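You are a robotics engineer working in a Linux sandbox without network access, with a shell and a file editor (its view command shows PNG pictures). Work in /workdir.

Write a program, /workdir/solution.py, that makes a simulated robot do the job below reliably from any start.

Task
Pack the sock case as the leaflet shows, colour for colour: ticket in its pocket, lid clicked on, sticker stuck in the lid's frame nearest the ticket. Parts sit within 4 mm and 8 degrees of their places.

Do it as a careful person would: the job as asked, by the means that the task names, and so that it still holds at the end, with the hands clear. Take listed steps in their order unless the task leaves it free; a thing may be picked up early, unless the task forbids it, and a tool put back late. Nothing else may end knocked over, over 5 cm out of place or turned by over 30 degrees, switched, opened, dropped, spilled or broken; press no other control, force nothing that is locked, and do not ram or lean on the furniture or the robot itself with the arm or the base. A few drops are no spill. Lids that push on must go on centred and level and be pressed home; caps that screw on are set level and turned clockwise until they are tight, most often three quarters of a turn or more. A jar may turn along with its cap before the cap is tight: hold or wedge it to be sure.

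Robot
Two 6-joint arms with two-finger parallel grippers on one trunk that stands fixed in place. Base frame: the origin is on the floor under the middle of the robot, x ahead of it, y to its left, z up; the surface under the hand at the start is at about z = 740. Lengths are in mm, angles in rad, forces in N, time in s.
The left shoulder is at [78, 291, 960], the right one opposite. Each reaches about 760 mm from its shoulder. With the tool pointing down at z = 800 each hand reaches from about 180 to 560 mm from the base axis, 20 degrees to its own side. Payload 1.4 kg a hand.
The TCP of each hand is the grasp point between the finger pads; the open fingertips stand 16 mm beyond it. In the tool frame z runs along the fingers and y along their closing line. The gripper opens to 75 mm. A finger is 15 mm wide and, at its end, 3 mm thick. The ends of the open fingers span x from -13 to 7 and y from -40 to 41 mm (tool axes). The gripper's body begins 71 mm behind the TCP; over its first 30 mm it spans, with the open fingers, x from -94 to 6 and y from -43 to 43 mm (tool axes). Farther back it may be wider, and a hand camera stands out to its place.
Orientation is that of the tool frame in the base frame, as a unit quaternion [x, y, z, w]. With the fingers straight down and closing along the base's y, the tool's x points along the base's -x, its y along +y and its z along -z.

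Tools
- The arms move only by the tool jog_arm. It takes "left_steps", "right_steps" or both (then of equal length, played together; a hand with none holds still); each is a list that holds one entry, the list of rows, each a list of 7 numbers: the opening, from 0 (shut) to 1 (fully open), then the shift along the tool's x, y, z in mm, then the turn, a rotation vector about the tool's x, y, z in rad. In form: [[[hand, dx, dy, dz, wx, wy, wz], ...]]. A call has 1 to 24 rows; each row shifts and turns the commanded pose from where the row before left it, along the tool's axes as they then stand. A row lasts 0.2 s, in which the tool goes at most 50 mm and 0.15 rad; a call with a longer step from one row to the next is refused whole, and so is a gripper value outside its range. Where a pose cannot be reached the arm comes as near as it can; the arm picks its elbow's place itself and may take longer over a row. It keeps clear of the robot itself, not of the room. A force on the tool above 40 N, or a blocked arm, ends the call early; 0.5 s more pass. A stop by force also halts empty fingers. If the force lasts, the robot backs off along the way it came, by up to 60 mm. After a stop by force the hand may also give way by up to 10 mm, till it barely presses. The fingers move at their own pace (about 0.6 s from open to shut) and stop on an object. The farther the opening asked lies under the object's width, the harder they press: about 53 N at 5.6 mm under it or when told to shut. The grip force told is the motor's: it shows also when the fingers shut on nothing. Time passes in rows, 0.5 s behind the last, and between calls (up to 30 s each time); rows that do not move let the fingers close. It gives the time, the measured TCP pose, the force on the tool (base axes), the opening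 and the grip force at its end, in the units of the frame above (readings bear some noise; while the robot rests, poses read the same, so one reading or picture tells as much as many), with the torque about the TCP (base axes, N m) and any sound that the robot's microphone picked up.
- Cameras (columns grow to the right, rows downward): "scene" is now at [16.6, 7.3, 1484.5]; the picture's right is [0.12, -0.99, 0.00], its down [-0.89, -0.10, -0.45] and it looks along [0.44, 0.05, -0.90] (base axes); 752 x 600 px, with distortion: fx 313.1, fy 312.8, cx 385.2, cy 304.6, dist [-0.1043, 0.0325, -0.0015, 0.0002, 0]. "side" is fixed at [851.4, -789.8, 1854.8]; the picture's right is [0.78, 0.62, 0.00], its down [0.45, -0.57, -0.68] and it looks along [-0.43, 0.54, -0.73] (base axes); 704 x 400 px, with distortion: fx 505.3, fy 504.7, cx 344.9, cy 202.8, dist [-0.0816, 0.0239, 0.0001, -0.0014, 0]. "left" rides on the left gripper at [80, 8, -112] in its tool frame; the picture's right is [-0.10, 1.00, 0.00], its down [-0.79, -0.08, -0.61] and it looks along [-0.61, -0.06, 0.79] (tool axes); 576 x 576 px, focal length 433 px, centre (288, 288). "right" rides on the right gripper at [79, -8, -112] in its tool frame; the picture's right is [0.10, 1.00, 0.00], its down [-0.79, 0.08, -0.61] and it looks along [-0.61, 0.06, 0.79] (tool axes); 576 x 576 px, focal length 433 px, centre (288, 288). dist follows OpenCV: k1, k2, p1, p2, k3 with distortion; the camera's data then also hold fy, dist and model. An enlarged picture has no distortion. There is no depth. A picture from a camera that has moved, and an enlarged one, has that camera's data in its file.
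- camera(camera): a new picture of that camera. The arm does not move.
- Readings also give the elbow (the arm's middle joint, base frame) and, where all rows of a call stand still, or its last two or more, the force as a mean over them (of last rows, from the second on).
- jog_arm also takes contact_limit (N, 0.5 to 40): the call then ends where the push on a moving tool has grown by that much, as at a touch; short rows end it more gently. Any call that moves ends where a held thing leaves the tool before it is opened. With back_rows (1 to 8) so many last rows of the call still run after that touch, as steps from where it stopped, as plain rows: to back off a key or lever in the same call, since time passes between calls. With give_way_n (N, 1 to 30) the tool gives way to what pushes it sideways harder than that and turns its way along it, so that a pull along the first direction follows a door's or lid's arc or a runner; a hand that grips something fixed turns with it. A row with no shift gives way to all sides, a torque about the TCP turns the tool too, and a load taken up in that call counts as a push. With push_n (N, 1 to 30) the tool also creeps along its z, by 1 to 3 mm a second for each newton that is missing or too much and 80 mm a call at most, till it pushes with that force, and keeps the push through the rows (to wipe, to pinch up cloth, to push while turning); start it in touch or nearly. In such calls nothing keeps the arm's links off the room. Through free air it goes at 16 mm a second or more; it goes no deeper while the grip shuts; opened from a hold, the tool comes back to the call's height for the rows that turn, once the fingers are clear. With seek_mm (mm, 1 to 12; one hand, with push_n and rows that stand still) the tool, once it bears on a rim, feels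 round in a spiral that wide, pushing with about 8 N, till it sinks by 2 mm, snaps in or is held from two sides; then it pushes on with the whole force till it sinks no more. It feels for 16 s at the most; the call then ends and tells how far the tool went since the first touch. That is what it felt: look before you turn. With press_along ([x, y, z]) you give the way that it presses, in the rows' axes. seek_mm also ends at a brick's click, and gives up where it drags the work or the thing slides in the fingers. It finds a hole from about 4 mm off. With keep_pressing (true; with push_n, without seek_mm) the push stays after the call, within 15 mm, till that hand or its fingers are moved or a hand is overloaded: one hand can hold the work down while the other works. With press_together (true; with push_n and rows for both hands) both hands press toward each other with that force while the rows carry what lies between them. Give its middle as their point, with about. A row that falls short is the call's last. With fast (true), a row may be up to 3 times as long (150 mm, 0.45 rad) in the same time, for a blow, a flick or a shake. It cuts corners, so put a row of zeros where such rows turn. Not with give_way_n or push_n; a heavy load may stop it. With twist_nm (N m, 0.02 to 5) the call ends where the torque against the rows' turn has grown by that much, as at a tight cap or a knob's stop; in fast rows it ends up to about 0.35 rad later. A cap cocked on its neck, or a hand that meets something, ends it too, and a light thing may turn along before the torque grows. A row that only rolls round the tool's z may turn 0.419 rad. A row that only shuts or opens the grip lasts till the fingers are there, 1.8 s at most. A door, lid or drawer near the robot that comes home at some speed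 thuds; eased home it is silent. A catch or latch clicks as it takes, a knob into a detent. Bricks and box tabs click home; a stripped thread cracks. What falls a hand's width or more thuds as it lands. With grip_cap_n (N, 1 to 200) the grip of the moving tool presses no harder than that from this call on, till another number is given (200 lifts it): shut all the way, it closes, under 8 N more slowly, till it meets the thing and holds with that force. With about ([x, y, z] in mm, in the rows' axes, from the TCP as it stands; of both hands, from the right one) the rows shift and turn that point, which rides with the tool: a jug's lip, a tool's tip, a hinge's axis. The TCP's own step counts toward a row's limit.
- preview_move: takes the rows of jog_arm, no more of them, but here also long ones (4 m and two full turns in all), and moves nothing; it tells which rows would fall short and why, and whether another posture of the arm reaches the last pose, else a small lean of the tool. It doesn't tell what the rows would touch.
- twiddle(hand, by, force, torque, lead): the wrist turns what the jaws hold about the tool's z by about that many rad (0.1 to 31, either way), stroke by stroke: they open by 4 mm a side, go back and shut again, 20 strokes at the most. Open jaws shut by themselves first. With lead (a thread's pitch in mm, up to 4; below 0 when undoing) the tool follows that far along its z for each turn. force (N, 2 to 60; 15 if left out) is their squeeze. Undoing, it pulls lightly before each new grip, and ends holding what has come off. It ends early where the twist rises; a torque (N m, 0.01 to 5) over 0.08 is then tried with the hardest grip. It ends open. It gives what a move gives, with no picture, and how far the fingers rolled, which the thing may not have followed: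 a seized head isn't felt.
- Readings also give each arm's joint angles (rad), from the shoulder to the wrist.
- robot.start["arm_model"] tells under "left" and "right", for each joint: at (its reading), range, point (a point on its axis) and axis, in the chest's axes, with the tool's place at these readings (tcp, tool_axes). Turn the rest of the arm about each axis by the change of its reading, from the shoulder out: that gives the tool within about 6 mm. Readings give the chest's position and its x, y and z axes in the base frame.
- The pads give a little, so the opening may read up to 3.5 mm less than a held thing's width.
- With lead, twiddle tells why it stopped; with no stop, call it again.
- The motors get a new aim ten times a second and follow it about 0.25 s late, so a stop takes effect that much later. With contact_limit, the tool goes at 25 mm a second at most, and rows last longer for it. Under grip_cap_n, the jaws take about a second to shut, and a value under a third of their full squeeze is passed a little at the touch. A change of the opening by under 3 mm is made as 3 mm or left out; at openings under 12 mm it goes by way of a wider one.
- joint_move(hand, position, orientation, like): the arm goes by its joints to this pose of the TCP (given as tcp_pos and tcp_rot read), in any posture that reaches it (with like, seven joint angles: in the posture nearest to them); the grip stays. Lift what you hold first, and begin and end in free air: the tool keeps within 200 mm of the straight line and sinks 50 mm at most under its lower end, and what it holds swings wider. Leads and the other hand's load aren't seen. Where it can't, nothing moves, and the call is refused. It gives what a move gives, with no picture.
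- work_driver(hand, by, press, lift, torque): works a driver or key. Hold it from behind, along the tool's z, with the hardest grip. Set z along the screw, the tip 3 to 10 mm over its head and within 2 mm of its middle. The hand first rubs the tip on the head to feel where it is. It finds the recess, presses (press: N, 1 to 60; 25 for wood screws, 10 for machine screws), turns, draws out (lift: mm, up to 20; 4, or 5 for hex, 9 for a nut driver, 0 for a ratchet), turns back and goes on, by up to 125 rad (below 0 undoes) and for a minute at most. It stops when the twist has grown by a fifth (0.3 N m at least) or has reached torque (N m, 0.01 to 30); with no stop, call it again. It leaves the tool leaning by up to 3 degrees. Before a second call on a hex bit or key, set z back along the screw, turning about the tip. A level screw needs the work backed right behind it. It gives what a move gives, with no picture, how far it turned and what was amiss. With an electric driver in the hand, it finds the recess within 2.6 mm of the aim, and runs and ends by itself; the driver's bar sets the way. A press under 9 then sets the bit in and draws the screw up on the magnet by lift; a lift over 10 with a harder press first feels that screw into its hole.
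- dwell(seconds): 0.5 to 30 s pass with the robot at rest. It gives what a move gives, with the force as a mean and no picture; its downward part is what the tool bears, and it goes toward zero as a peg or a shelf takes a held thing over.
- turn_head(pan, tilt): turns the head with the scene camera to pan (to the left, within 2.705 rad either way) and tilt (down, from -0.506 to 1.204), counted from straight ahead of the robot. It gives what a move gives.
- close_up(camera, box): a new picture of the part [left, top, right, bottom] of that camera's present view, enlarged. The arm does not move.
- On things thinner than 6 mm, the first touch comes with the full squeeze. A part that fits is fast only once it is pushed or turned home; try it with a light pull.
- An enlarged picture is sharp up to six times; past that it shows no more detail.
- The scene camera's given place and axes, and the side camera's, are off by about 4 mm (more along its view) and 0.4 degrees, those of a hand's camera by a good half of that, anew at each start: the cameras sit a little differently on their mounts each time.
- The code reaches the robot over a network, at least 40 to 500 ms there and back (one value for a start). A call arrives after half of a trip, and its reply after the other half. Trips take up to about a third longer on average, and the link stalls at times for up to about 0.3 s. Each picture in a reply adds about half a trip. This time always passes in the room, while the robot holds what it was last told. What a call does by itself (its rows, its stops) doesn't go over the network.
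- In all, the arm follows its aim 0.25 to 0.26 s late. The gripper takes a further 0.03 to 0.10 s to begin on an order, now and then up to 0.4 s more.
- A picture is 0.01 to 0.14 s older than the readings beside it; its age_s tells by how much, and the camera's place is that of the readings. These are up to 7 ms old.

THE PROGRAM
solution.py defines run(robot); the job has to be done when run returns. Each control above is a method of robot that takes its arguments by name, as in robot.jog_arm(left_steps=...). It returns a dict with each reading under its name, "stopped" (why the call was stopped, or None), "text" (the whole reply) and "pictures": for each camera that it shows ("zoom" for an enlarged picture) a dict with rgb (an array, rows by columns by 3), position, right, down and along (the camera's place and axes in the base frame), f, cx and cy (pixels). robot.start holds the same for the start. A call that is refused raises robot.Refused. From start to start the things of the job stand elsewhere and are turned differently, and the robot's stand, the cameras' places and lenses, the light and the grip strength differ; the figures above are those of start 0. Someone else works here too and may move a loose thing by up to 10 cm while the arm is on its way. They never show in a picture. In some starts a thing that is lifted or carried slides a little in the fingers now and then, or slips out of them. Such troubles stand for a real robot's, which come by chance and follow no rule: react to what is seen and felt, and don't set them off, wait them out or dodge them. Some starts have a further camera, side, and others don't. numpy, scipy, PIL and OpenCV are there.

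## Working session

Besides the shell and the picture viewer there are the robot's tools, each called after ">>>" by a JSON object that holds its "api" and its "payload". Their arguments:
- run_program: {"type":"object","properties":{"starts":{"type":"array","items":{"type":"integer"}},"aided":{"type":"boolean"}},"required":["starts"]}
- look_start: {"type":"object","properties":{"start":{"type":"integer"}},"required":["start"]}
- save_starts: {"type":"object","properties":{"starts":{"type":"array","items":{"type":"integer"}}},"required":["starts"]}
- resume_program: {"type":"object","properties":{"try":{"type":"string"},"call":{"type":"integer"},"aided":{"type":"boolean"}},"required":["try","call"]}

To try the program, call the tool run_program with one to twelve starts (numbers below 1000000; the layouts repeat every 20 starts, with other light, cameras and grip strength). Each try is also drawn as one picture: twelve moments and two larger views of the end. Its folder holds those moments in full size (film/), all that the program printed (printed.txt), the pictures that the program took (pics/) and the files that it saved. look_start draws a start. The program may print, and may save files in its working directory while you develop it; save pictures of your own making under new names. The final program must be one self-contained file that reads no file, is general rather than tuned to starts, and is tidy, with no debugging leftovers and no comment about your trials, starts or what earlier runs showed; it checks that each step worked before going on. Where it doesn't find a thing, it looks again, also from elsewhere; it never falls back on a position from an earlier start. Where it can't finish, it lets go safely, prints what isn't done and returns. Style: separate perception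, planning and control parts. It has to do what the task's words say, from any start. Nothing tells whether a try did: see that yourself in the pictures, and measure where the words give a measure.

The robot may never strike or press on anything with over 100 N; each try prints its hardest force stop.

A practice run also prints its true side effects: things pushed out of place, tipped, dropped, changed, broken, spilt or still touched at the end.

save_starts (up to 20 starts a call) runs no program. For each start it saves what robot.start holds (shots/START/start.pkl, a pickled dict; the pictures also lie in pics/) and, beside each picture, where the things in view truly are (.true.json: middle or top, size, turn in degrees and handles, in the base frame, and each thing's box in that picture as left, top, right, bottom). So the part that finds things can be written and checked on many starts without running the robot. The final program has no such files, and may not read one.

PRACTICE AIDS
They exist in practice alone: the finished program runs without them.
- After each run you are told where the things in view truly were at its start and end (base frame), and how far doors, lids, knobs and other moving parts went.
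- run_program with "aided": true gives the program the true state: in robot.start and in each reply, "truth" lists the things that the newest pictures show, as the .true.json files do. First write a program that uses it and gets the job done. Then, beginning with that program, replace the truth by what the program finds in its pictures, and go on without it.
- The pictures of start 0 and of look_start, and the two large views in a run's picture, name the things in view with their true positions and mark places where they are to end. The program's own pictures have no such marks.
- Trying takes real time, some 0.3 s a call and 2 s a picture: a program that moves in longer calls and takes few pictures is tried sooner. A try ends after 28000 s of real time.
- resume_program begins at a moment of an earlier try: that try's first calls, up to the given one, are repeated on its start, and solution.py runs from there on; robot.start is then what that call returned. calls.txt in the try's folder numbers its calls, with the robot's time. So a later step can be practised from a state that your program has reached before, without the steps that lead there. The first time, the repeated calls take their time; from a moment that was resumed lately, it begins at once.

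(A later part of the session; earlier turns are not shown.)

```bash
cd /workdir && cat src/c_view.py src/d_shapes.py
```

```text
# =============================================================================================
# Perception: pictures and edge fitting
# =============================================================================================


class View:
    """A picture with its camera's pose and its white; the mask marks what is known to be covered."""

    def __init__(self, picture, white=None):
        self.rgb, self.white = np.asarray(picture["rgb"]), white
        axes = np.array([picture["right"], picture["down"], picture["along"]], float).T
        self.reported = pose(orthonormal(axes), picture["position"])
        self.T = self.reported
        self.f = np.array([picture["f"], picture.get("fy", picture["f"])], float)
        self.centre = np.array([picture["cx"], picture["cy"]], float)
        self.k = np.array(picture.get("dist", np.zeros(5)), float)
        self.size = np.array(self.rgb.shape[1::-1])
        self.mask = np.zeros(self.rgb.shape[:2], np.uint8)
        self._maps = {}

    @property
    def eye(self):
        return self.T[:3, 3]

    def project(self, points):
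        local = (np.asarray(points) - self.eye) @ self.T[:3, :3]
        n = local[..., :2] / np.maximum(local[..., 2:], 1.0)
        if self.k.any():
            r2 = np.minimum((n * n).sum(-1, keepdims=True), 3.0)
            n = n * (1 + self.k[0] * r2 + self.k[1] * r2 * r2)
        return n * self.f + self.centre

    def shows(self, uv, margin=3):
        inside = ((uv > margin) & (uv < self.size - margin)).all(-1)
        pixel = np.clip(uv, 0, self.size - 1).astype(int)
        return inside & (self.mask[pixel[..., 1], pixel[..., 0]] == 0)

    def cover(self, points, grow=5):
        """Masks the convex body that these points span."""
        hull = cv2.convexHull(np.clip(self.project(points), -2e4, 2e4).astype(np.int32))
        cv2.fillConvexPoly(self.mask, hull, 1)
        cv2.polylines(self.mask, [hull], True, 1, max(1, 2 * grow))

    def feature(self, kind):
        if kind not in self._maps:
            self._maps[kind] = kind(cv2.GaussianBlur(self.rgb.astype(np.float32), (0, 0), 0.6))
        return self._maps[kind]

    def sample(self, image, points):
        return read_pixels(image, self.project(points))


def read_pixels(image, uv):
    grid = (uv - 0.5).astype(np.float32).reshape(-1, uv.shape[-2], 2)
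    values = cv2.remap(image, grid, None, cv2.INTER_LINEAR, borderMode=cv2.BORDER_REPLICATE)
    return values.reshape(uv.shape[:-1] + image.shape[2:])


def whiteness(rgb):
    return np.log(rgb.min(-1) + 8)


def paper(rgb):
    """Whiteness as a share of the picture's whitest, without the thin dark lines of print."""
    return ndimage.grey_closing(rgb.min(-1), 9) / np.percentile(rgb.min(-1), 99.5)


def brightness(rgb):
    return np.log(rgb.mean(-1) + 8)


def warmth(rgb):
    return np.log((rgb[..., 0] + 15) / (rgb[..., 2] + 15))


def tan(rgb):
    return np.log(rgb[..., 0] + 8) + 0.5 * warmth(rgb)


def blueness(rgb):
    return -warmth(rgb)


def edge(a, b, falling, step=4.0, trim=0.0):
    """Samples (point, direction, way in which the feature falls) along a straight edge."""
    a, b = np.asarray(a, float), np.asarray(b, float)
    length = np.linalg.norm(b - a)
    count = max(2, int((length - 2 * trim) / step) + 1)
    along = np.linspace(trim, length - trim, count)[:, None]
    direction = (b - a) / length
    return np.hstack([a + along * direction, np.tile(np.r_[direction, falling], (count, 1))])


def project_edges(view, edges, T):
    """Base points, pixels and pixel normals (toward the falling side) of edge samples."""
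    points = apply(T, edges[:, :3])
    uv = view.project(points)
    tangent = view.project(points + edges[:, 3:6] @ T[:3, :3].T) - uv
    falling = view.project(points + edges[:, 6:9] @ T[:3, :3].T) - uv
    normal = np.c_[-tangent[:, 1], tangent[:, 0]]
    normal /= np.linalg.norm(normal, axis=1, keepdims=True) + 1e-9
    return points, uv, normal * np.where((normal * falling).sum(1) < 0, -1, 1)[:, None]


def edge_offsets(image, uv, normal, reach, contrast):
    """How far along each normal the nearest clear fall of the image lies (NaN for none)."""
    steps = np.arange(-reach - 2, reach + 2.5)
    across = uv[:, None] + steps[None, :, None] * normal[:, None]
    tangent = normal[:, None, ::-1] * [-1, 1]
    profile = sum(read_pixels(image, across + k * tangent) for k in (-2, 0, 2)) / 3
    fall = profile[:, :-2] - profile[:, 2:]
    middle, steps = fall[:, 1:-1], steps[2:-2]
    peak = (middle >= fall[:, :-2]) & (middle > fall[:, 2:]) & (middle > contrast)
    score = np.where(peak, np.sqrt(np.abs(middle)) * (1 - 0.6 * (steps / reach) ** 2), 0)
    best, row = score.argmax(1), np.arange(len(uv))
    a, b, c = fall[row, best], fall[row, best + 1], fall[row, best + 2]
    offset = steps[best] + 0.5 * (a - c) / np.minimum(a - 2 * b + c, -1e-6)
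    return np.where(score.max(1) > 0, offset, np.nan)


class Shape:
    """A thing's visible edges as a function of the eye's place in the thing's frame."""

    def __init__(self, edges, feature, contrast=0.05):
        self.edges, self.feature, self.contrast = edges, feature, contrast

    def seen_from(self, view, T):
        return self.edges(apply(inverse(T), view.eye))


class Fit:
    """A fitted pose and its twist covariance, with how many of the edges in view agree."""

    def __init__(self, T, cov, count, total, surprise):
        self.T, self.cov, self.count = T, cov, count
        self.share = count / max(total, 1)
        self.score = count - (total - count) / 2 - surprise


def refine(views, shape, T0, root, x=None, reaches=(8, 5, 3, 2, 2), noise=1.0):
    """Fits the pose displaced(T0, root @ x), x standard normal, to the edges in the views."""
    x = np.zeros(root.shape[1]) if x is None else x.copy()
    for reach in reaches:
        T = displaced(T0, root @ x)
        rows, offsets = [], []
        for view in views:
            points, uv, normal = project_edges(view, shape.seen_from(view, T), T)
            shown = view.shows(uv)
            if not shown.any():
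                continue
            points, uv, normal = points[shown], uv[shown], normal[shown]
            slope = np.stack([((view.project(points + 0.1 * axis) - uv) * normal).sum(1) * 10
                              for axis in np.eye(3)], 1)
            rows.append(np.hstack([slope, np.cross(points - T[:3, 3], slope)]) @ root)
            offsets.append(edge_offsets(view.feature(shape.feature), uv, normal, reach,
                                        shape.contrast))
        if not rows:
            return Fit(T, root @ root.T, 0, 0, np.inf)
        offsets = np.concatenate(offsets)
        found = np.isfinite(offsets)
        J, r = np.vstack(rows)[found], offsets[found]
        step = np.zeros_like(x)
        for scale in np.geomspace(reach, max(0.5, reach / 6), 6):
            weight = 1 / (1 + ((r - J @ step) / scale) ** 2) ** 2 / noise ** 2
            information = J.T @ (J * weight[:, None]) + np.eye(len(x))
            step = np.linalg.solve(information, J.T @ (weight * r) - x)
        x += step
    count = int((np.abs(r - J @ step) < 1).sum())
    cov = root @ np.linalg.solve(information, root.T)
    return Fit(displaced(T0, root @ x), cov, count, len(offsets), x @ x)


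def edge_distances(view, shape, bins=12):
    """For each direction of fall, every pixel's distance from an edge that falls that way."""
    key = (shape.feature, shape.contrast)
    if key not in view._maps:
        image = view.feature(shape.feature)
        dx, dy = (cv2.Sobel(image, cv2.CV_32F, *order) / 4 for order in ((1, 0), (0, 1)))
        gain = 200 / shape.contrast
        ridge = cv2.Canny(*(np.clip(d * gain, -3e4, 3e4).astype(np.int16) for d in (dx, dy)),
                          300, 500, L2gradient=True) > 0
        way = np.arctan2(-dy, -dx)
        view._maps[key] = np.stack([cv2.distanceTransform(
            (~(ridge & (np.cos(way - 2 * np.pi * k / bins) > np.cos(1.5 * np.pi / bins)))
             ).astype(np.uint8), cv2.DIST_L2, 3) for k in range(bins)])
    return view._maps[key]


def search(view, shape, T0, root, draws=6000, keep=4, first=14.0):
    """Annealed random search for the x (as in refine) whose edges lie nearest the picture's."""
    rng = np.random.default_rng(0)
    distances = edge_distances(view, shape)
    edges = shape.seen_from(view, T0)
    edges = edges[np.linspace(0, len(edges) - 1, min(len(edges), 110)).astype(int)]
    points, uv, normal = project_edges(view, edges, T0)
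    ways = edges[:, 3:6] @ T0[:3, :3].T
    tangent = view.project(points + ways) - uv
    ways *= np.sign(tangent[:, 0] * normal[:, 1] - tangent[:, 1] * normal[:, 0])[:, None]

    def cost(xs, limit):
        twists = xs @ root.T
        turns = Rotation.from_rotvec(twists[:, 3:]).as_matrix().transpose(0, 2, 1)
        moved = (points - T0[:3, 3]) @ turns + (T0[:3, 3] + twists[:, None, :3])
        at = view.project(moved)
        way = view.project(moved + ways @ turns) - at
        angle = np.arctan2(way[..., 0], -way[..., 1]) / (2 * np.pi) * len(distances)
        pixel = np.clip(at, 0, view.size - 1).astype(int)
        gap = distances[np.round(angle).astype(int) % len(distances), pixel[..., 1], pixel[..., 0]]
        miss = np.where(view.shows(at), np.minimum(gap / limit, 1), 0.6)
        return miss.mean(1) + 0.002 * (xs * xs).sum(1)

    xs = rng.normal(size=(draws, root.shape[1]))
    slope = np.stack([(view.project(apply(displaced(T0, 0.01 * column), edges[:, :3])) - uv)
                      .ravel() * 100 for column in root.T], 1) / np.sqrt(len(edges))
    stiffness = slope.T @ slope
    for limit in np.geomspace(first, 3, 6):
        order = np.argsort(np.concatenate([cost(xs[k:k + 2000], limit) for k in range(0, len(xs), 2000)]))
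        seeds = distinct(xs[order[:600]], stiffness, limit / 2, 40)
        cov = np.linalg.inv(stiffness / (limit / 3) ** 2 + 4 * np.eye(len(stiffness)))
        noise = rng.normal(size=(len(seeds), 50, len(cov))) @ np.linalg.cholesky(cov).T
        noise[:, 0] = 0
        xs = (seeds[:, None] + noise).reshape(-1, len(cov))
    return distinct(xs[np.argsort(cost(xs, 3))[:600]], stiffness, 4, keep)


def distinct(xs, metric, apart, count):
    """The first few of xs that lie more than apart from each other."""
    chosen = []
    while len(xs) and len(chosen) < count:
        chosen.append(xs[0])
        gap = xs - xs[0]
        xs = xs[((gap @ metric) * gap).sum(1) > apart ** 2]
    return np.array(chosen)


def locate(view, shape, T0, root, **options):
    """Searches for a shape round a pose and returns the best refined fit."""
    fits = [refine([view], shape, T0, root, x, reaches=(6, 4, 3, 2, 2))
            for x in search(view, shape, T0, root, **options)]
    return max(fits, key=lambda fit: fit.score)


def locate_leaning(view, shape, T0):
    """Searches for a shape that may be tipped and off the ground, with its top about where T0 shows it."""
    top = apply(T0, Z * shape.seen_from(view, T0)[:, 2].max())
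    root = combined(spread(6, 6, 0, 8, 7, 7), np.c_[np.r_[30 * unit(top - view.eye), 0, 0, 0]])
    return locate(view, shape, T0, carry(T0[:3, 3] - top) @ root, draws=20000, keep=6, first=18)


def spread(x=0.0, y=0.0, z=0.0, roll=0.0, pitch=0.0, yaw=0.0, axes=None):
    """Square root of a twist covariance, from deviations in mm and degrees along some axes."""
    sigma = np.array([x, y, z, roll * DEG, pitch * DEG, yaw * DEG])
    root = np.diag(sigma)[:, sigma > 0]
    return root if axes is None else np.kron(np.eye(2), axes[:3, :3]) @ root


def sighted(view, T, root, point, seen, noise=0.6):
    """A pose and the root of its covariance, once a point of it is known to lie on the ray to seen."""
    across = skew(unit(seen - view.eye)) / noise
    slope = across @ carry(point - T[:3, 3])[:3] @ root
    cov = np.linalg.inv(slope.T @ slope + np.eye(root.shape[1]))
    return displaced(T, root @ cov @ slope.T @ across @ (seen - point)), root @ np.linalg.cholesky(cov)


def combined(*roots):
    """Square root of the sum of some covariances."""
    u, sigma, _ = np.linalg.svd(np.hstack(roots), full_matrices=False)
    return u * sigma


# ---------------------------------------------------------------------------------------------
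# The things of the job. Each frame stands on the thing's underside, in its middle; the case's
# x points from the ticket pocket to the back wall, and a card's x is its normal.
# ---------------------------------------------------------------------------------------------

TABLE, MAT, MAT_EDGE = 740.0, 749.0, 108.0
CASE_INNER, CASE_OUTER, CASE_FLANGE = (86.05, 114.9), (88.8, 117.85), (95.15, 124.15)
CASE_FOOT, CASE_FLOOR, CASE_RIM, FLANGE_TOP, FLANGE_FOOT = 3.5, 4.0, 51.0, 40.2, 38.8
POCKET_FRONT, POCKET_HALF, POCKET_TOP = -110.95, 31.15, 29.0
SLOT_X, SLOT_HALF = (-107.7, -103.9), 27.3
POCKET = shift(np.mean(SLOT_X), 0, CASE_FLOOR)


def side_edge(axis, sign, half, z, falling, trim=8.0, step=5.0):
    """The edge along one side of a level rectangle."""
    out, along = np.eye(3)[axis] * sign, np.eye(3)[1 - axis] * half[1 - axis]
    middle = out * half[axis] + Z * z
    return edge(middle - along, middle + along, out * falling, step, trim)


def silhouette(axis, sign, eye, candidates):
    """Of stacked rectangles (half sizes, height), the one that outlines this side."""
    return max(candidates, key=lambda c: (c[0][axis] - sign * eye[axis]) / max(eye[2] - c[1], 1))


def case_edges(eye):
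    layers = [(CASE_OUTER, CASE_RIM), (CASE_FLANGE, FLANGE_TOP), (CASE_FLANGE, FLANGE_FOOT),
              (CASE_OUTER, CASE_FOOT)]
    edges = []
    for axis, sign in itertools.product((0, 1), (1, -1)):
        outline = side_edge(axis, sign, *silhouette(axis, sign, eye, layers), 1)
        if (axis, sign) == (0, -1):
            outline = outline[np.abs(outline[:, 1]) > POCKET_HALF + 8]
        edges += [outline, side_edge(axis, sign, CASE_INNER, CASE_RIM, -1, step=8.0)]
    if (eye[0] + CASE_FLANGE[0]) * (FLANGE_TOP - POCKET_TOP) < 6 * (eye[2] - FLANGE_TOP):
        for x, falling in zip(SLOT_X, (X, -X)):
            edges.append(edge((x, -SLOT_HALF, POCKET_TOP), (x, SLOT_HALF, POCKET_TOP), falling, 5, 3))
        for y in (-POCKET_HALF, POCKET_HALF):
            edges.append(edge((-102, y, POCKET_TOP), (POCKET_FRONT, y, POCKET_TOP), Y * np.sign(y), 2, 1.5))
    if eye[0] > POCKET_FRONT:
        edges.append(edge((POCKET_FRONT, -POCKET_HALF, POCKET_TOP),
                          (POCKET_FRONT, POCKET_HALF, POCKET_TOP), -X, 5, 3))
    return np.vstack(edges)


CASE = Shape(case_edges, whiteness, 0.04)


def moved_edges(edges, T):
    R = T[:3, :3].T
    return np.hstack([apply(T, edges[:, :3]), edges[:, 3:6] @ R, edges[:, 6:9] @ R])


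def box_outline(eye, low, high, step=4.0, trim=1.5):
    """The edges of a box that part a face seen from the eye from one that isn't."""
    bounds, edges = np.array([low, high], float), []
    for (a, b), i, j in itertools.product(((0, 1), (0, 2), (1, 2)), (0, 1), (0, 1)):
        seen_a, seen_b = ((eye[k] - bounds[n, k]) * (2 * n - 1) > 0 for k, n in ((a, i), (b, j)))
        if seen_a != seen_b:
            ends = bounds.copy()
            ends[:, a], ends[:, b] = bounds[i, a], bounds[j, b]
            out = np.eye(3)[a] * (2 * i - 1) + np.eye(3)[b] * (2 * j - 1)
            edges.append(edge(*ends, out, step, min(trim, np.abs(ends[1] - ends[0]).max() / 4)))
    return np.vstack(edges)


class Card:
    """A divider or the ticket: its size, its slot in the rack and how it shows in pictures.

    tip is how much the card's tip counts in the hand's view; one before the white floor shows best.
    """

    def __init__(self, name, length, height, slot, insets, depth, racked, held, tip=5):
        self.name, self.length, self.height, self.slot = name, length, height, slot
        self.in_rack = shift(slot, 0, RACK_FLOOR)
        self.insets, self.depth = insets, depth
        self.low, self.high = np.array([-1, -length / 2, 0]), np.array([1, length / 2, height])
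        self.racked = Shape(self.racked_edges, racked, 0.04)
        self.held = Shape(lambda eye: self.outline(eye, tip), held, 0.04)
        self.top = Shape(self.top_edges, held, 0.04)
        self.whole = Shape(lambda eye: self.outline(eye, 1), held, 0.04)

    def outline(self, eye, weight):
        """The outline, in which the short edges across the card count that many times."""
        outline = box_outline(eye, self.low, self.high, 2.0)
        across = np.abs(outline[:, 3]) > 0.5
        return np.vstack([outline[~across]] + [outline[across]] * weight)

    def top_edges(self, eye):
        outline = self.outline(eye, 5)
        return outline[outline[:, 2] > self.height - 15]

    def corners(self):
        return np.array(list(itertools.product(*zip(self.low, self.high))))

    def racked_edges(self, eye):
        outline = box_outline(eye, self.low, self.high, 3.0)
        clear = (np.abs(outline[:, 1]) > RACK_HALF[1] + 8) | (outline[:, 2] > RACK_TOP - RACK_FLOOR)
        top = [edge((x, self.low[1], self.height), (x, self.high[1], self.height), X * x, 7, 2)
               for x in (-1, 1)]
        ends = [edge((-0.3, y, self.height), (0.3, y, self.height), Y * y, 0.3) for y in (self.low[1], self.high[1])]
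        return np.vstack([outline[clear & (outline[:, 2] < self.height)]] + top + ends)


RACK_HALF, RACK_TOP, RACK_FLOOR = (72.5, 60.0), 18.0, 4.0
LONG_DIVIDERS = [Card("long divider", 228.0, 42.0, x, (30, 42), 17, tan, warmth, 12) for x in (62.5, 37.5)]
SHORT_DIVIDERS = [Card("short divider", 169.0, 42.0, x, (28,), 17, tan, warmth) for x in (12.5, -12.5, -37.5)]
TICKET = Card("ticket", 52.0, 66.0, -62.5, (24,), 14, whiteness, whiteness)


def card_on_rim(view, T):
    """Whether something brown crosses the case's white rim, which runs along the x of this pose."""
    points = apply(T, lattice(np.arange(-30, 30, 0.5), (-0.7, 0.7), (0,)))
    warm = view.sample(view.feature(warmth), points).reshape(-1, 2).min(1)
    print("   rim", round(float(warm.max() - np.percentile(warm, 10)), 2))  #D
    return warm.max() - np.percentile(warm, 10) > 0.13


def rack_shape(cards):
    """The rack with these dividers in it."""
    slots = [card.slot for card in cards]
    grooves = [edge((card.slot + x, -RACK_HALF[1], RACK_TOP), (card.slot + x, RACK_HALF[1], RACK_TOP),
                    -X * x, 8, 4) for card in LONG_DIVIDERS + SHORT_DIVIDERS for x in (-1.2, 1.2)]

    def edges(eye):
        parts = [moved_edges(card.racked_edges(apply(inverse(card.in_rack), eye)), card.in_rack)
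                 for card in cards]
        base = np.vstack([box_outline(eye, (-RACK_HALF[0], -RACK_HALF[1], 0), (*RACK_HALF, RACK_TOP))] + grooves)
        clear = (base[:, 0] > max(slots, default=-np.inf) + 28) | (base[:, 0] < min(slots, default=0) - 28)
        return np.vstack(parts + [base[clear]])

    return Shape(edges, tan, 0.04)


LID_HALF, LID_TOP, LID_SEAT = (92.3, 121.3), 39.5, FLANGE_TOP
FRAME_X, FRAME_HALF, FRAME_LINE = 52.0, (27.2, 42.2), 0.8
HANDLE_HALF, HANDLE_HEIGHT = (6.0, 44.5), 19.5


def lid_edges(eye):
    edges = []
    for x, axis, sign, falling in itertools.product((-FRAME_X, FRAME_X), (0, 1), (1, -1), (1, -1)):
        line = side_edge(axis, sign, np.add(FRAME_HALF, falling * FRAME_LINE), LID_TOP, falling, 4)
        edges.append(moved_edges(line, shift(x)))
    return np.vstack(edges)


def handle_edges(eye):
    return box_outline(eye, (-HANDLE_HALF[0], -HANDLE_HALF[1], LID_TOP),
                       (*HANDLE_HALF, LID_TOP + HANDLE_HEIGHT - 1), trim=3)


LID = Shape(lid_edges, blueness, 0.03)
HANDLE = Shape(handle_edges, blueness, 0.06)

STICKER_HALF, BLOCK_HALF, BLOCK_TOP = (22.0, 35.0), (28.8, 44.4), 50.0
STICKER_ON_BLOCK = shift(-17, 37.5, BLOCK_TOP + 0.5)
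STICKER_EDGES = np.vstack([side_edge(axis, sign, STICKER_HALF, 0, 1, 2, 2.5)
                           for axis, sign in itertools.product((0, 1), (1, -1))])
STICKER = Shape(lambda eye: STICKER_EDGES, whiteness, 0.1)
STICKER_END = Shape(lambda eye: STICKER_EDGES[STICKER_EDGES[:, 1] < -10], paper, 0.12)
STUCK_STICKER = Shape(STICKER.edges, paper, 0.12)
BLOCK = Shape(lambda eye: box_outline(eye, (-BLOCK_HALF[0], -BLOCK_HALF[1], 0),
                                      (*BLOCK_HALF, BLOCK_TOP - 0.5), trim=4), warmth, 0.1)


def finger_corners(gap, sign):
    """One finger's outline in the tool frame: the pad's far side, then the back from the tip."""
    corners = np.array([(-32.3, 0, -20), (-16.4, 0, 4), (-5.4, 0, 16), (5.8, 0, 16),
                        (5.8, 2.7, 16), (5.8, 7.2, -10), (6.7, 16.3, -35)])
    return (corners + Y * (gap / 2 + 0.75)) * [1, sign, 1]


def finger_shape(gap):
    edges = []
    for sign in (1, -1):
        corners = finger_corners(gap, sign)
        ways = (sign * Y, sign * Y, sign * Y, -Z, -sign * Y, -sign * Y)
        edges += [edge(a, b, way, 2.5, 0.8) for a, b, way in zip(corners, corners[1:], ways)]
    return Shape(lambda eye: np.vstack(edges), brightness, 0.08)


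def cover_gripper(view, hand, gap):
    """Masks the fingers and the gripper's body in the picture of the hand at this pose."""
    for sign in (1, -1):
        corners = finger_corners(gap, sign)
        root = [(-70, sign * gap / 2, -70), (8, sign * (gap / 2 + 36), -70)]
        view.cover(apply(hand, np.vstack([corners[:-1], root[0], corners[-2] - 50 * Z])), 7)
        view.cover(apply(hand, np.vstack([corners[-2:], root])), 7)
    view.cover(apply(hand, [(x, y, z) for x, z in ((14, -66), (-60, -95)) for y in (-90, 90)]))
```

```bash
cd /workdir && cat src/j_bench.py src/a_geometry.py
```

```text
# =============================================================================================
# The job
# =============================================================================================

TRAVEL_HEIGHT = 900.0


def dump(name, view, *pairs):  #D
    im = view.rgb.copy()  #D
    for shape, T in pairs:  #D
        P, uv, n = project_edges(view, shape.seen_from(view, T), T); ok = view.shows(uv)  #D
        off = edge_offsets(view.feature(shape.feature), uv, n, 3, shape.contrast)  #D
        for u, o, s in zip(uv, off, ok):  #D
            if np.abs(u).max() < 3000: cv2.circle(im, (int((u[0]-.5)*16), int((u[1]-.5)*16)), 12, (0,0,255) if not s else (0,255,0) if abs(o) < 1 else (255,0,0), -1, cv2.LINE_AA, 4)  #D
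    dump.n = getattr(dump, "n", 0) + 1  #D
    cv2.imwrite("d%03d_%s.png" % (dump.n, name), im[..., ::-1])  #D
    import pickle; maps, view._maps = view._maps, {}  #D
    pickle.dump((view.__dict__, [T for _, T in pairs]), open("d%03d_%s.pkl" % (dump.n, name), "wb")); view._maps = maps  #D
def xyt(T): return np.round(np.r_[T[:3, 3], rotvec(T[:3, :3]) / DEG], 1)  #D
def tr(label, load, case):  #D
    things = Arm.truth["things"] if isinstance(Arm.truth, dict) else Arm.truth  #D
    mine = inverse(case @ load.place) @ load.pose; R = load.place[:3, :3]; out = ""  #D
    if things:  #D
        divs = [t for t in things if "divider" in t["name"] and t["centre"][1] > case[1, 3] - 100]  #D
        if len(divs) == 5: tr.case = np.r_[np.mean([t["centre"][:2] for t in divs], 0), MAT]  #D
        t = min(things, key=lambda t: np.linalg.norm(np.array(t["centre"]) - load.pose[:3, 3]))  #D
        if hasattr(tr, "case"): out = (np.array(t["centre"]) - tr.case - load.place[:3, 3] - R @ mine[:3, 3], t["tilt"])  #D
    print("   TR", label, np.round(R @ mine[:3, 3], 1), np.round(R @ rotvec(mine[:3, :3]) / DEG, 1), "truth-belief", out)  #D
def tc(label, T, arm=None, case=None):  #D
    if arm is not None and Arm.truth is not None: arm.robot.camera(camera="scene") if 0 else arm.jog([[arm.opening, 0, 0, 0, 0, 0, 0]])  #D
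    things = Arm.truth["things"] if isinstance(Arm.truth, dict) else Arm.truth  #D
    things = [t for t in things or [] if "roll" not in t["name"]]  #D
    if not things: return  #D
    c = apply(T, (0, 0, 21)); t = min(things, key=lambda t: np.linalg.norm(np.array(t["centre"]) - c))  #D
    if "ticket" in t["name"]: c = apply(T, (0, 0, 33))  #D
    print("   TC", label, "belief", np.round(c, 1), "truth-belief", np.round(np.array(t["centre"]) - c, 1), "tilt", round(np.arccos(min(T[2, 2], 1)) / DEG, 1), t.get("tilt"), "yaw", round(heading(T) / DEG, 1), t.get("turn", t.get("yaw")), "" if case is None else xyt(case))  #D
np.set_printoptions(suppress=True, precision=2, linewidth=170)  #D


class Bench:
    """The robot, what it knows of the things before it, and the looks that keep that true."""

    def __init__(self, robot):
        self.robot = robot
        self.left, self.right = self.arms = [Arm(robot, side) for side in ("left", "right")]
        self.scene = SceneCamera(robot)
        self.case = self.leaflet = self.rack = self.lid = self.block = self.shown = None
        self.racked = LONG_DIVIDERS + SHORT_DIVIDERS
        self.fitted, self.loose, self.packed, self.vacated = [], [], [], []
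        self.mat = None
        self.ticket_in = False
        self.strictness = 1.0

    def park(self, arm):
        side = np.sign(arm.kinematics.base[1])
        place = shift(270, side * 490, 980) @ tool(side * 45 * DEG)
        if np.abs(difference(arm.pose, place)[:3]).max() > 40:
            arm.travel(place, TRAVEL_HEIGHT + 40 * arm.holds())
            arm.restate(arm.kinematics.solve(arm.command))

    def stand_back(self):
        for arm in self.arms:
            try:
                self.park(arm)
            except Trouble:
                arm.come_free()
                self.park(arm)

    def open_hands(self):
        for arm in self.arms:
            if arm.holds():
                arm.grip(arm.gap + 14)

    def obstacles(self, handled=None):
        """What the hands keep clear of; the fingers may go to the handled roll."""
        things = [Obstacle(self.case, CASE_FLANGE, CASE_RIM, hollow=True),
                  Obstacle(self.leaflet, (100, 280), 350)]
        things += [roll_obstacle(self.case @ cell) for cell in self.packed]
        things += [roll_obstacle(roll.T, roll is handled) for roll in self.loose]
        if self.rack is not None:
            things.append(Obstacle(self.rack, (RACK_HALF[0], 114), 46, hollow=True))
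        if self.lid is not None:
            things += [Obstacle(self.lid, LID_HALF, LID_TOP, hollow=True),
                       Obstacle(self.lid, HANDLE_HALF, LID_TOP + HANDLE_HEIGHT, hollow=True)]
        if self.block is not None:
            things.append(Obstacle(self.block @ shift(-4, 14), (34, 59), BLOCK_TOP, hollow=True))
        if self.ticket_in:
            things.append(Obstacle(self.case @ POCKET, (1, TICKET.length / 2), TICKET.height))
        return things

    def hand_views(self, target, distance=330.0):
        """Each hand that is free and can look at a place, with its picture of it."""
        for arm in self.arms:
            toward = np.arctan2(*(target - arm.kinematics.base)[1::-1])
            T = plan_view(arm, target, toward, distance, [] if self.case is None else self.obstacles())
            if T is not None and not arm.holds():
                arm.travel(T, TRAVEL_HEIGHT)
                view = arm.look()
                self.park(arm)
                yield arm, view

    def find(self, what, shape, last, region, half, shares, mark=None, doubt=spread(4, 4, yaw=3), leans=False):
        """Finds a thing where it was last seen, else by its mark round the region, also by hand.

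        shares are the parts of its edges that make a find sure, and that are enough at a pinch.
        """
        def inspect(view, T):
            fit = locate(view, shape, T, doubt, draws=2500, keep=6)
            if leans and fit.share < shares[0]:
                leaning = locate_leaning(view, shape, T)
                fit = leaning if leaning.share >= shares[0] else fit
            print("  find", what, xyt(fit.T), round(fit.share, 2))  #D
            dump(what, view, (shape, fit.T))  #D
            return fit, view

        def finds():
            if last is not None:
                yield inspect(self.scene.look(last, np.add(half, 25)), last)
            wide, root = self.scene.look(region, np.add(half, (200, 260))), spread(75, 90, yaw=11)
            for _, view in itertools.chain([(None, wide)], self.hand_views(region[:3, 3])):
                for x in search(view, mark or shape, region, root, draws=40000, first=9, keep=3):
                    T = displaced(region, root @ x)
                    yield inspect(self.scene.look(T, np.add(half, 25)), T)
                    if view is not wide:
                        yield inspect(view, T)
                if best[0].share >= shares[1]:
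                    return

        best, region = None, region if last is None else last
        for find in finds():
            if best is None or find[0].share > best[0].share:
                best = find
            if best[0].share >= shares[0]:
                break
        if best[0].share < shares[1]:
            raise Trouble(f"the {what} isn't found")
        self.shown = best[1]
        return best[0].T

    def find_case(self):
        """Finds the case; the first time, it also tells the scene camera's error."""
        first = self.case is None
        doubt = spread(4, 4, 6, 0.5, 0.5, 3) if first else spread(4, 4, yaw=3)
        seen = self.find("case", CASE, self.case, level(480, 0, MAT), (112, 125), (0.72, 0.45), doubt=doubt)
        if first:
            seen, self.scene.correction = corrected_eye(self.shown, seen)
            self.shown.T = self.scene.correction @ self.shown.T
            self.leaflet = seen @ shift(130, -200, TABLE - MAT) @ turn(Y * 25 * DEG) @ shift(100)
            self.mat, self.scene.white = seen, case_white(self.shown, seen)
        self.case = seen

    def find_rack(self):
        self.rack = self.find("rack", rack_shape(self.racked), self.rack, self.case @ shift(-150, -280),
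                              (80, 115), (0.66, 0.4), doubt=spread(14, 6, yaw=3))

    def find_lid(self):
        self.lid = self.find("lid", LID, self.lid, self.case @ shift(0, -280), LID_HALF, (0.85, 0.6), HANDLE,
                             leans=True)

    def find_block(self):
        self.block = self.find("sticker's block", BLOCK, self.block, self.case @ shift(-150), (45, 75),
                               (0.68, 0.35))

    def roll_views(self):
        """Pictures of where the rolls wait, from the head and then from the hands."""
        yield self.scene.look(self.mat @ shift(-50, 230), (280, 330))
        for _, view in self.hand_views(apply(self.mat, (-20, 260, 40)), 400.0):
            yield view

    def find_rolls(self, wanted=None):
        """Finds the rolls that stand outside the cells; for a wanted colour it looks farther."""
        self.loose = []
        tops = self.mat @ shift(-50, 200, ROLL_HALF + GROOVE_TOP)
        for view in self.roll_views():
            spirals = [(*spiral, sense) for sense in (1, -1)
                       for spiral in find_spirals(view, tops, (330, 420), sense)]
            for strength, top, sense in sorted(spirals, key=lambda spiral: -spiral[0]):
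                known = [roll.T for roll in self.loose] + [self.case @ cell for cell in self.packed]
                roll = Roll(roll_colour(view, top), top @ shift(z=-GROOVE_TOP), sense)
                if all(np.linalg.norm((T - top)[:2, 3]) > 30 for T in known) and stands(view, roll, strength):
                    self.loose.append(roll)
            print("  rolls", [(r.colour[:3], *np.round(r.T[:2, 3]).astype(int).tolist()) + ("down",) * (r.sense < 0) for r in self.loose])  #D
            if wanted is None or self.standing(wanted):
                return

    def standing(self, colour):
        return [roll for roll in self.loose if roll.colour == colour]

    def ground(self, point):
        """The height of what a loose roll rests on: the dividers, the mat or the table beyond it."""
        if (np.abs(apply(inverse(self.case), point)[:2]) < CASE_INNER).all():
            return MAT + CASE_FLOOR + LONG_DIVIDERS[0].height
        return MAT if apply(inverse(self.mat), point)[0] < MAT_EDGE else TABLE

    def find_lying_roll(self, colour, laid=None):
        """The pose of a roll that lies on its side; laid is how it was last put down."""
        for view in self.roll_views():
            for roll in self.loose:
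                view.cover(roll_outline(roll.T), 2)
            found = find_lying(view, self.mat @ shift(-50, 200, 20), (330, 420), colour, self.ground)
            fit, T = max(found, key=lambda roll: roll[0], default=(0, None))
            print("  lying", fit, T is not None and xyt(T)[:3])  #D
            if fit > 0.72 * self.strictness ** 0.5:
                near = self.scene.look(pose(p=T[:3, 3] - 30 * Z), (70, 70))
                T = refine_lying(near, T, 4)[1]
                print("  top", top_evidence(near, T), top_evidence(view, T)); dump("lying", near)  #D
                evidence = top_evidence(near, T) + top_evidence(view, T)
                if laid is not None:
                    evidence += 0.2 * laid[:3, 2] @ T[:3, 2]
                return T if evidence > 0 else T @ turn(X * np.pi)
        raise Trouble(f"no {colour} roll is found")

    def free_spots(self):
        """The clearest places on that part of the mat where rolls stand or have stood."""
        stood = np.array(self.vacated + [roll.T[:2, 3] for roll in self.loose])
        ground = cv2.convexHull(stood.astype(np.float32))
        spots = lattice(*(np.arange(low, high, 8.0) for low, high in zip(stood.min(0), stood.max(0))), (MAT + 20,))
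        spots = spots[[cv2.pointPolygonTest(ground, tuple(spot[:2]), False) >= 0 for spot in spots]]
        clear = np.min([thing.distance(spots) for thing in self.obstacles()], 0)
        order = np.argsort(np.linalg.norm(spots[:, :2] - stood.mean(0), axis=1) / 10 - np.minimum(clear, 90))
        return distinct(spots[order][clear[order] > 40, :2], np.eye(2), 45, 8)

    def sight(self, arm, view, shape, T, root, what, least, **options):
        """Finds a thing in a hand's picture, near where it is expected; root is that pose's doubt."""
        fit = locate(view, shape, T, combined(arm.doubt(T[:3, 3]), root), **options)
        print("   sight", what, round(fit.share, 2), fit.count, xyt(inverse(T) @ fit.T))  #D
        dump(what, view, (shape, fit.T))  #D
        if fit.share < least * self.strictness:
            raise Trouble(f"the {arm.side} hand's camera doesn't show the {what} where it should be")
        return fit

    def sight_case(self, arm, view, covered=(), least=0.5, doubt=1.0):
        """The case's pose as a hand's camera shows it, but for the bodies that cover it."""
        for points in list(covered) + [roll_outline(self.case @ cell) for cell in self.packed] + [
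                roll_outline(roll.T) for roll in self.loose]:
            view.cover(points)
        root = doubt * spread(1, 1, yaw=0.5)
        return self.sight(arm, view, CASE, self.case, root, "case", least, draws=2500).T

    def view_past_hand(self, arm, case):
        """The head's picture of the case with a hand over it, posed to agree with that hand's case."""
        view = self.scene.look(self.case, np.add(CASE_FLANGE, 25), 90)
        cover_gripper(view, self.case @ inverse(case) @ arm.pose, arm.gap)
        view.cover(apply(self.case @ inverse(case) @ arm.pose, GRIPPER_BODY))
        fit = locate(view, CASE, self.case, spread(4, 4, yaw=2), draws=2500)
        print("   past hand", round(fit.share, 2), fit.count, xyt(inverse(self.case) @ fit.T))  #D
        view.T = case @ inverse(fit.T) @ view.T
        self.cover_dividers(view, case)
        return view if fit.share > 0.45 else None

    def cover_dividers(self, view, case):
        """Masks the top edges of the dividers that are in their places."""
        for top in self.fitted:
            view.cover(apply(case, top))

    def sight_rack(self, arm, view):
        """The rack's pose as a hand's camera shows it; its long edges would hide a shift along them."""
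        shape = rack_shape(self.racked)
        fit = self.sight(arm, view, shape, self.rack, spread(2, 2, yaw=1), "rack", 0.35)
        other = locate(view, shape, fit.T, spread(1, 40, 1, yaw=2, axes=fit.T))
        if other.score > fit.score + 20 and np.linalg.norm((other.T - fit.T)[:3, 3]) > 10:
            raise Trouble("the rack has been moved")
        return fit.T

    def sight_roll(self, arm, view, roll):
        """A standing roll's pose as a hand's camera shows it: by its spiral, and then by its outline."""
        top, root = roll.T @ shift(z=GROOVE_TOP), spread(2, 2, 1, yaw=4)
        tops = find_spirals(view, top, (10, 10), roll.sense, 0.45)
        if not tops:
            return self.sight(arm, view, roll_shape(view, roll.T, roll.sense), roll.T, root,
                              f"{roll.colour} roll", 0.45).T
        T, root = sighted(view, roll.T, combined(arm.doubt(top[:3, 3]), root), top[:3, 3], tops[0][1][:3, 3])
        fit = locate(view, roll_shape(view, T, roll.sense), T, root, draws=1500, first=8)
        print("   sight", roll.colour, "roll", round(fit.share, 2), round(tops[0][0], 2), (T - roll.T)[:3, 3], (fit.T - roll.T)[:3, 3])  #D
        dump(roll.colour + " roll", view, (roll_shape(view, T, roll.sense), fit.T))  #D
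        return fit.T if fit.share > 0.4 else T

    def sight_lid(self, arm, least=0.55):
        return self.sight(arm, arm.look(), LID, self.lid, spread(2, 2, 1, yaw=0.5), "lid", least).T

    def calibrate(self, arm):
        """Learns the arm's errors from views of the case, and its camera's from its fingers."""
        centre = apply(self.case, (0, 0, 30))
        toward = np.arctan2(*(centre - arm.kinematics.base)[1::-1])
        square = heading(self.case)
        across = square - np.sign(arm.kinematics.base[1]) * np.pi / 2
        sights = []
        for yaw, distance in ((toward, 330), (square, 280), (across, 300), (toward, 240)):
            T = plan_view(arm, centre, yaw, distance, self.obstacles())
            if T is None:
                continue
            arm.travel(T, TRAVEL_HEIGHT)
            view = arm.look()
            fit = locate(view, CASE, self.case, arm.doubt(self.case[:3, 3]),
                         draws=4000 if sights else 20000, first=14 if sights else 25, keep=6)
            print("  cal", xyt(T)[:3], round(fit.share, 2), fit.count, np.round(difference(self.case, fit.T) * [1, 1, 1, 57, 57, 57], 1))  #D
            dump("cal", view, (CASE, fit.T))  #D
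            if fit.share < 0.5:
                continue
            eye, arm.white = self.case @ inverse(fit.T) @ view.T, case_white(view, fit.T)
            B = carry(arm.pose[:3, 3] - fit.T[:3, 3])
            sights.append((arm.q, eye, 4 * B @ fit.cov @ B.T, view))
            arm.calibration.learn(arm.q, eye @ inverse(arm.mount), sights[-1][2])
        if len(sights) < 2:
            raise Trouble(f"the {arm.side} hand's camera doesn't show the case")
        for *_, view in sights:
            view.T, view.mask = arm.given_mount, np.zeros_like(view.mask)
        fingers = refine([sight[3] for sight in sights], finger_shape(arm.gap), np.eye(4),
                         spread(3, 3, 3), reaches=(16, 12, 8, 5, 3, 2, 2))
        print("  fingers", xyt(fingers.T)[:3], round(fingers.share, 2))  #D
        arm.mount = inverse(fingers.T) @ arm.given_mount
        arm.calibration = Calibration(arm.kinematics)
        for q, eye, cov, _ in sights:
            arm.calibration.learn(q, eye @ inverse(arm.mount), cov)
        print("  offsets", arm.calibration.offsets / DEG)  #D


"""Packs the sock case as its leaflet shows: dividers, rolls, ticket, lid and sticker.

Lengths are in mm and poses are 4 x 4 matrices in the base frame. The file has four parts:
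geometry, perception, planning and control; the steps of the job come last. Each step takes a
thing, puts it, and is then checked in a picture.
"""
import itertools

import cv2
import numpy as np
from scipy import ndimage
from scipy.optimize import least_squares
from scipy.signal import fftconvolve
from scipy.spatial.transform import Rotation

# =============================================================================================
# Geometry
# =============================================================================================

X, Y, Z = np.eye(3)
DEG = np.pi / 180


def rot(vector):
    return Rotation.from_rotvec(np.asarray(vector, float)).as_matrix()


def rotvec(R):
    return Rotation.from_matrix(R).as_rotvec()


def unit(v):
    return v / np.linalg.norm(v)


def skew(v):
    return np.array([[0, -v[2], v[1]], [v[2], 0, -v[0]], [-v[1], v[0], 0]])


def pose(R=None, p=None):
    T = np.eye(4)
    if R is not None:
        T[:3, :3] = R
    if p is not None:
        T[:3, 3] = p
    return T


def shift(x=0.0, y=0.0, z=0.0):
    return pose(p=(x, y, z))


def turn(vector):
    return pose(rot(vector))


def level(x, y, z, yaw=0.0):
    return pose(rot(Z * yaw), (x, y, z))


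def inverse(T):
    return pose(T[:3, :3].T, -T[:3, :3].T @ T[:3, 3])


def apply(T, points):
    return np.asarray(points, float) @ T[:3, :3].T + T[:3, 3]


def heading(T):
    return np.arctan2(T[1, 0], T[0, 0])


def difference(A, B):
    """The twist (shift, turn about A's origin, in base axes) that takes pose A to pose B."""
    return np.r_[B[:3, 3] - A[:3, 3], rotvec(B[:3, :3] @ A[:3, :3].T)]


def displaced(T, twist):
    return pose(rot(twist[3:]) @ T[:3, :3], T[:3, 3] + twist[:3])


def carry(offset):
    """Matrix that restates a twist about a point as a twist about that point plus offset."""
    M = np.eye(6)
    M[:3, 3:] = -skew(offset)
    return M


def orthonormal(R):
    u, _, v = np.linalg.svd(R)
    return u @ v


def lattice(xs, ys, zs):
    return np.array(list(itertools.product(xs, ys, zs)), float)


def tool(yaw=0.0, pitch=0.0, roll=0.0):
    """Fingers down, pointing away from the camera's side by pitch; yaw 0 has the camera at -x."""
    return turn(Z * yaw) @ pose(np.diag([-1.0, 1.0, -1.0])) @ turn(-Y * pitch) @ turn(X * roll)
```

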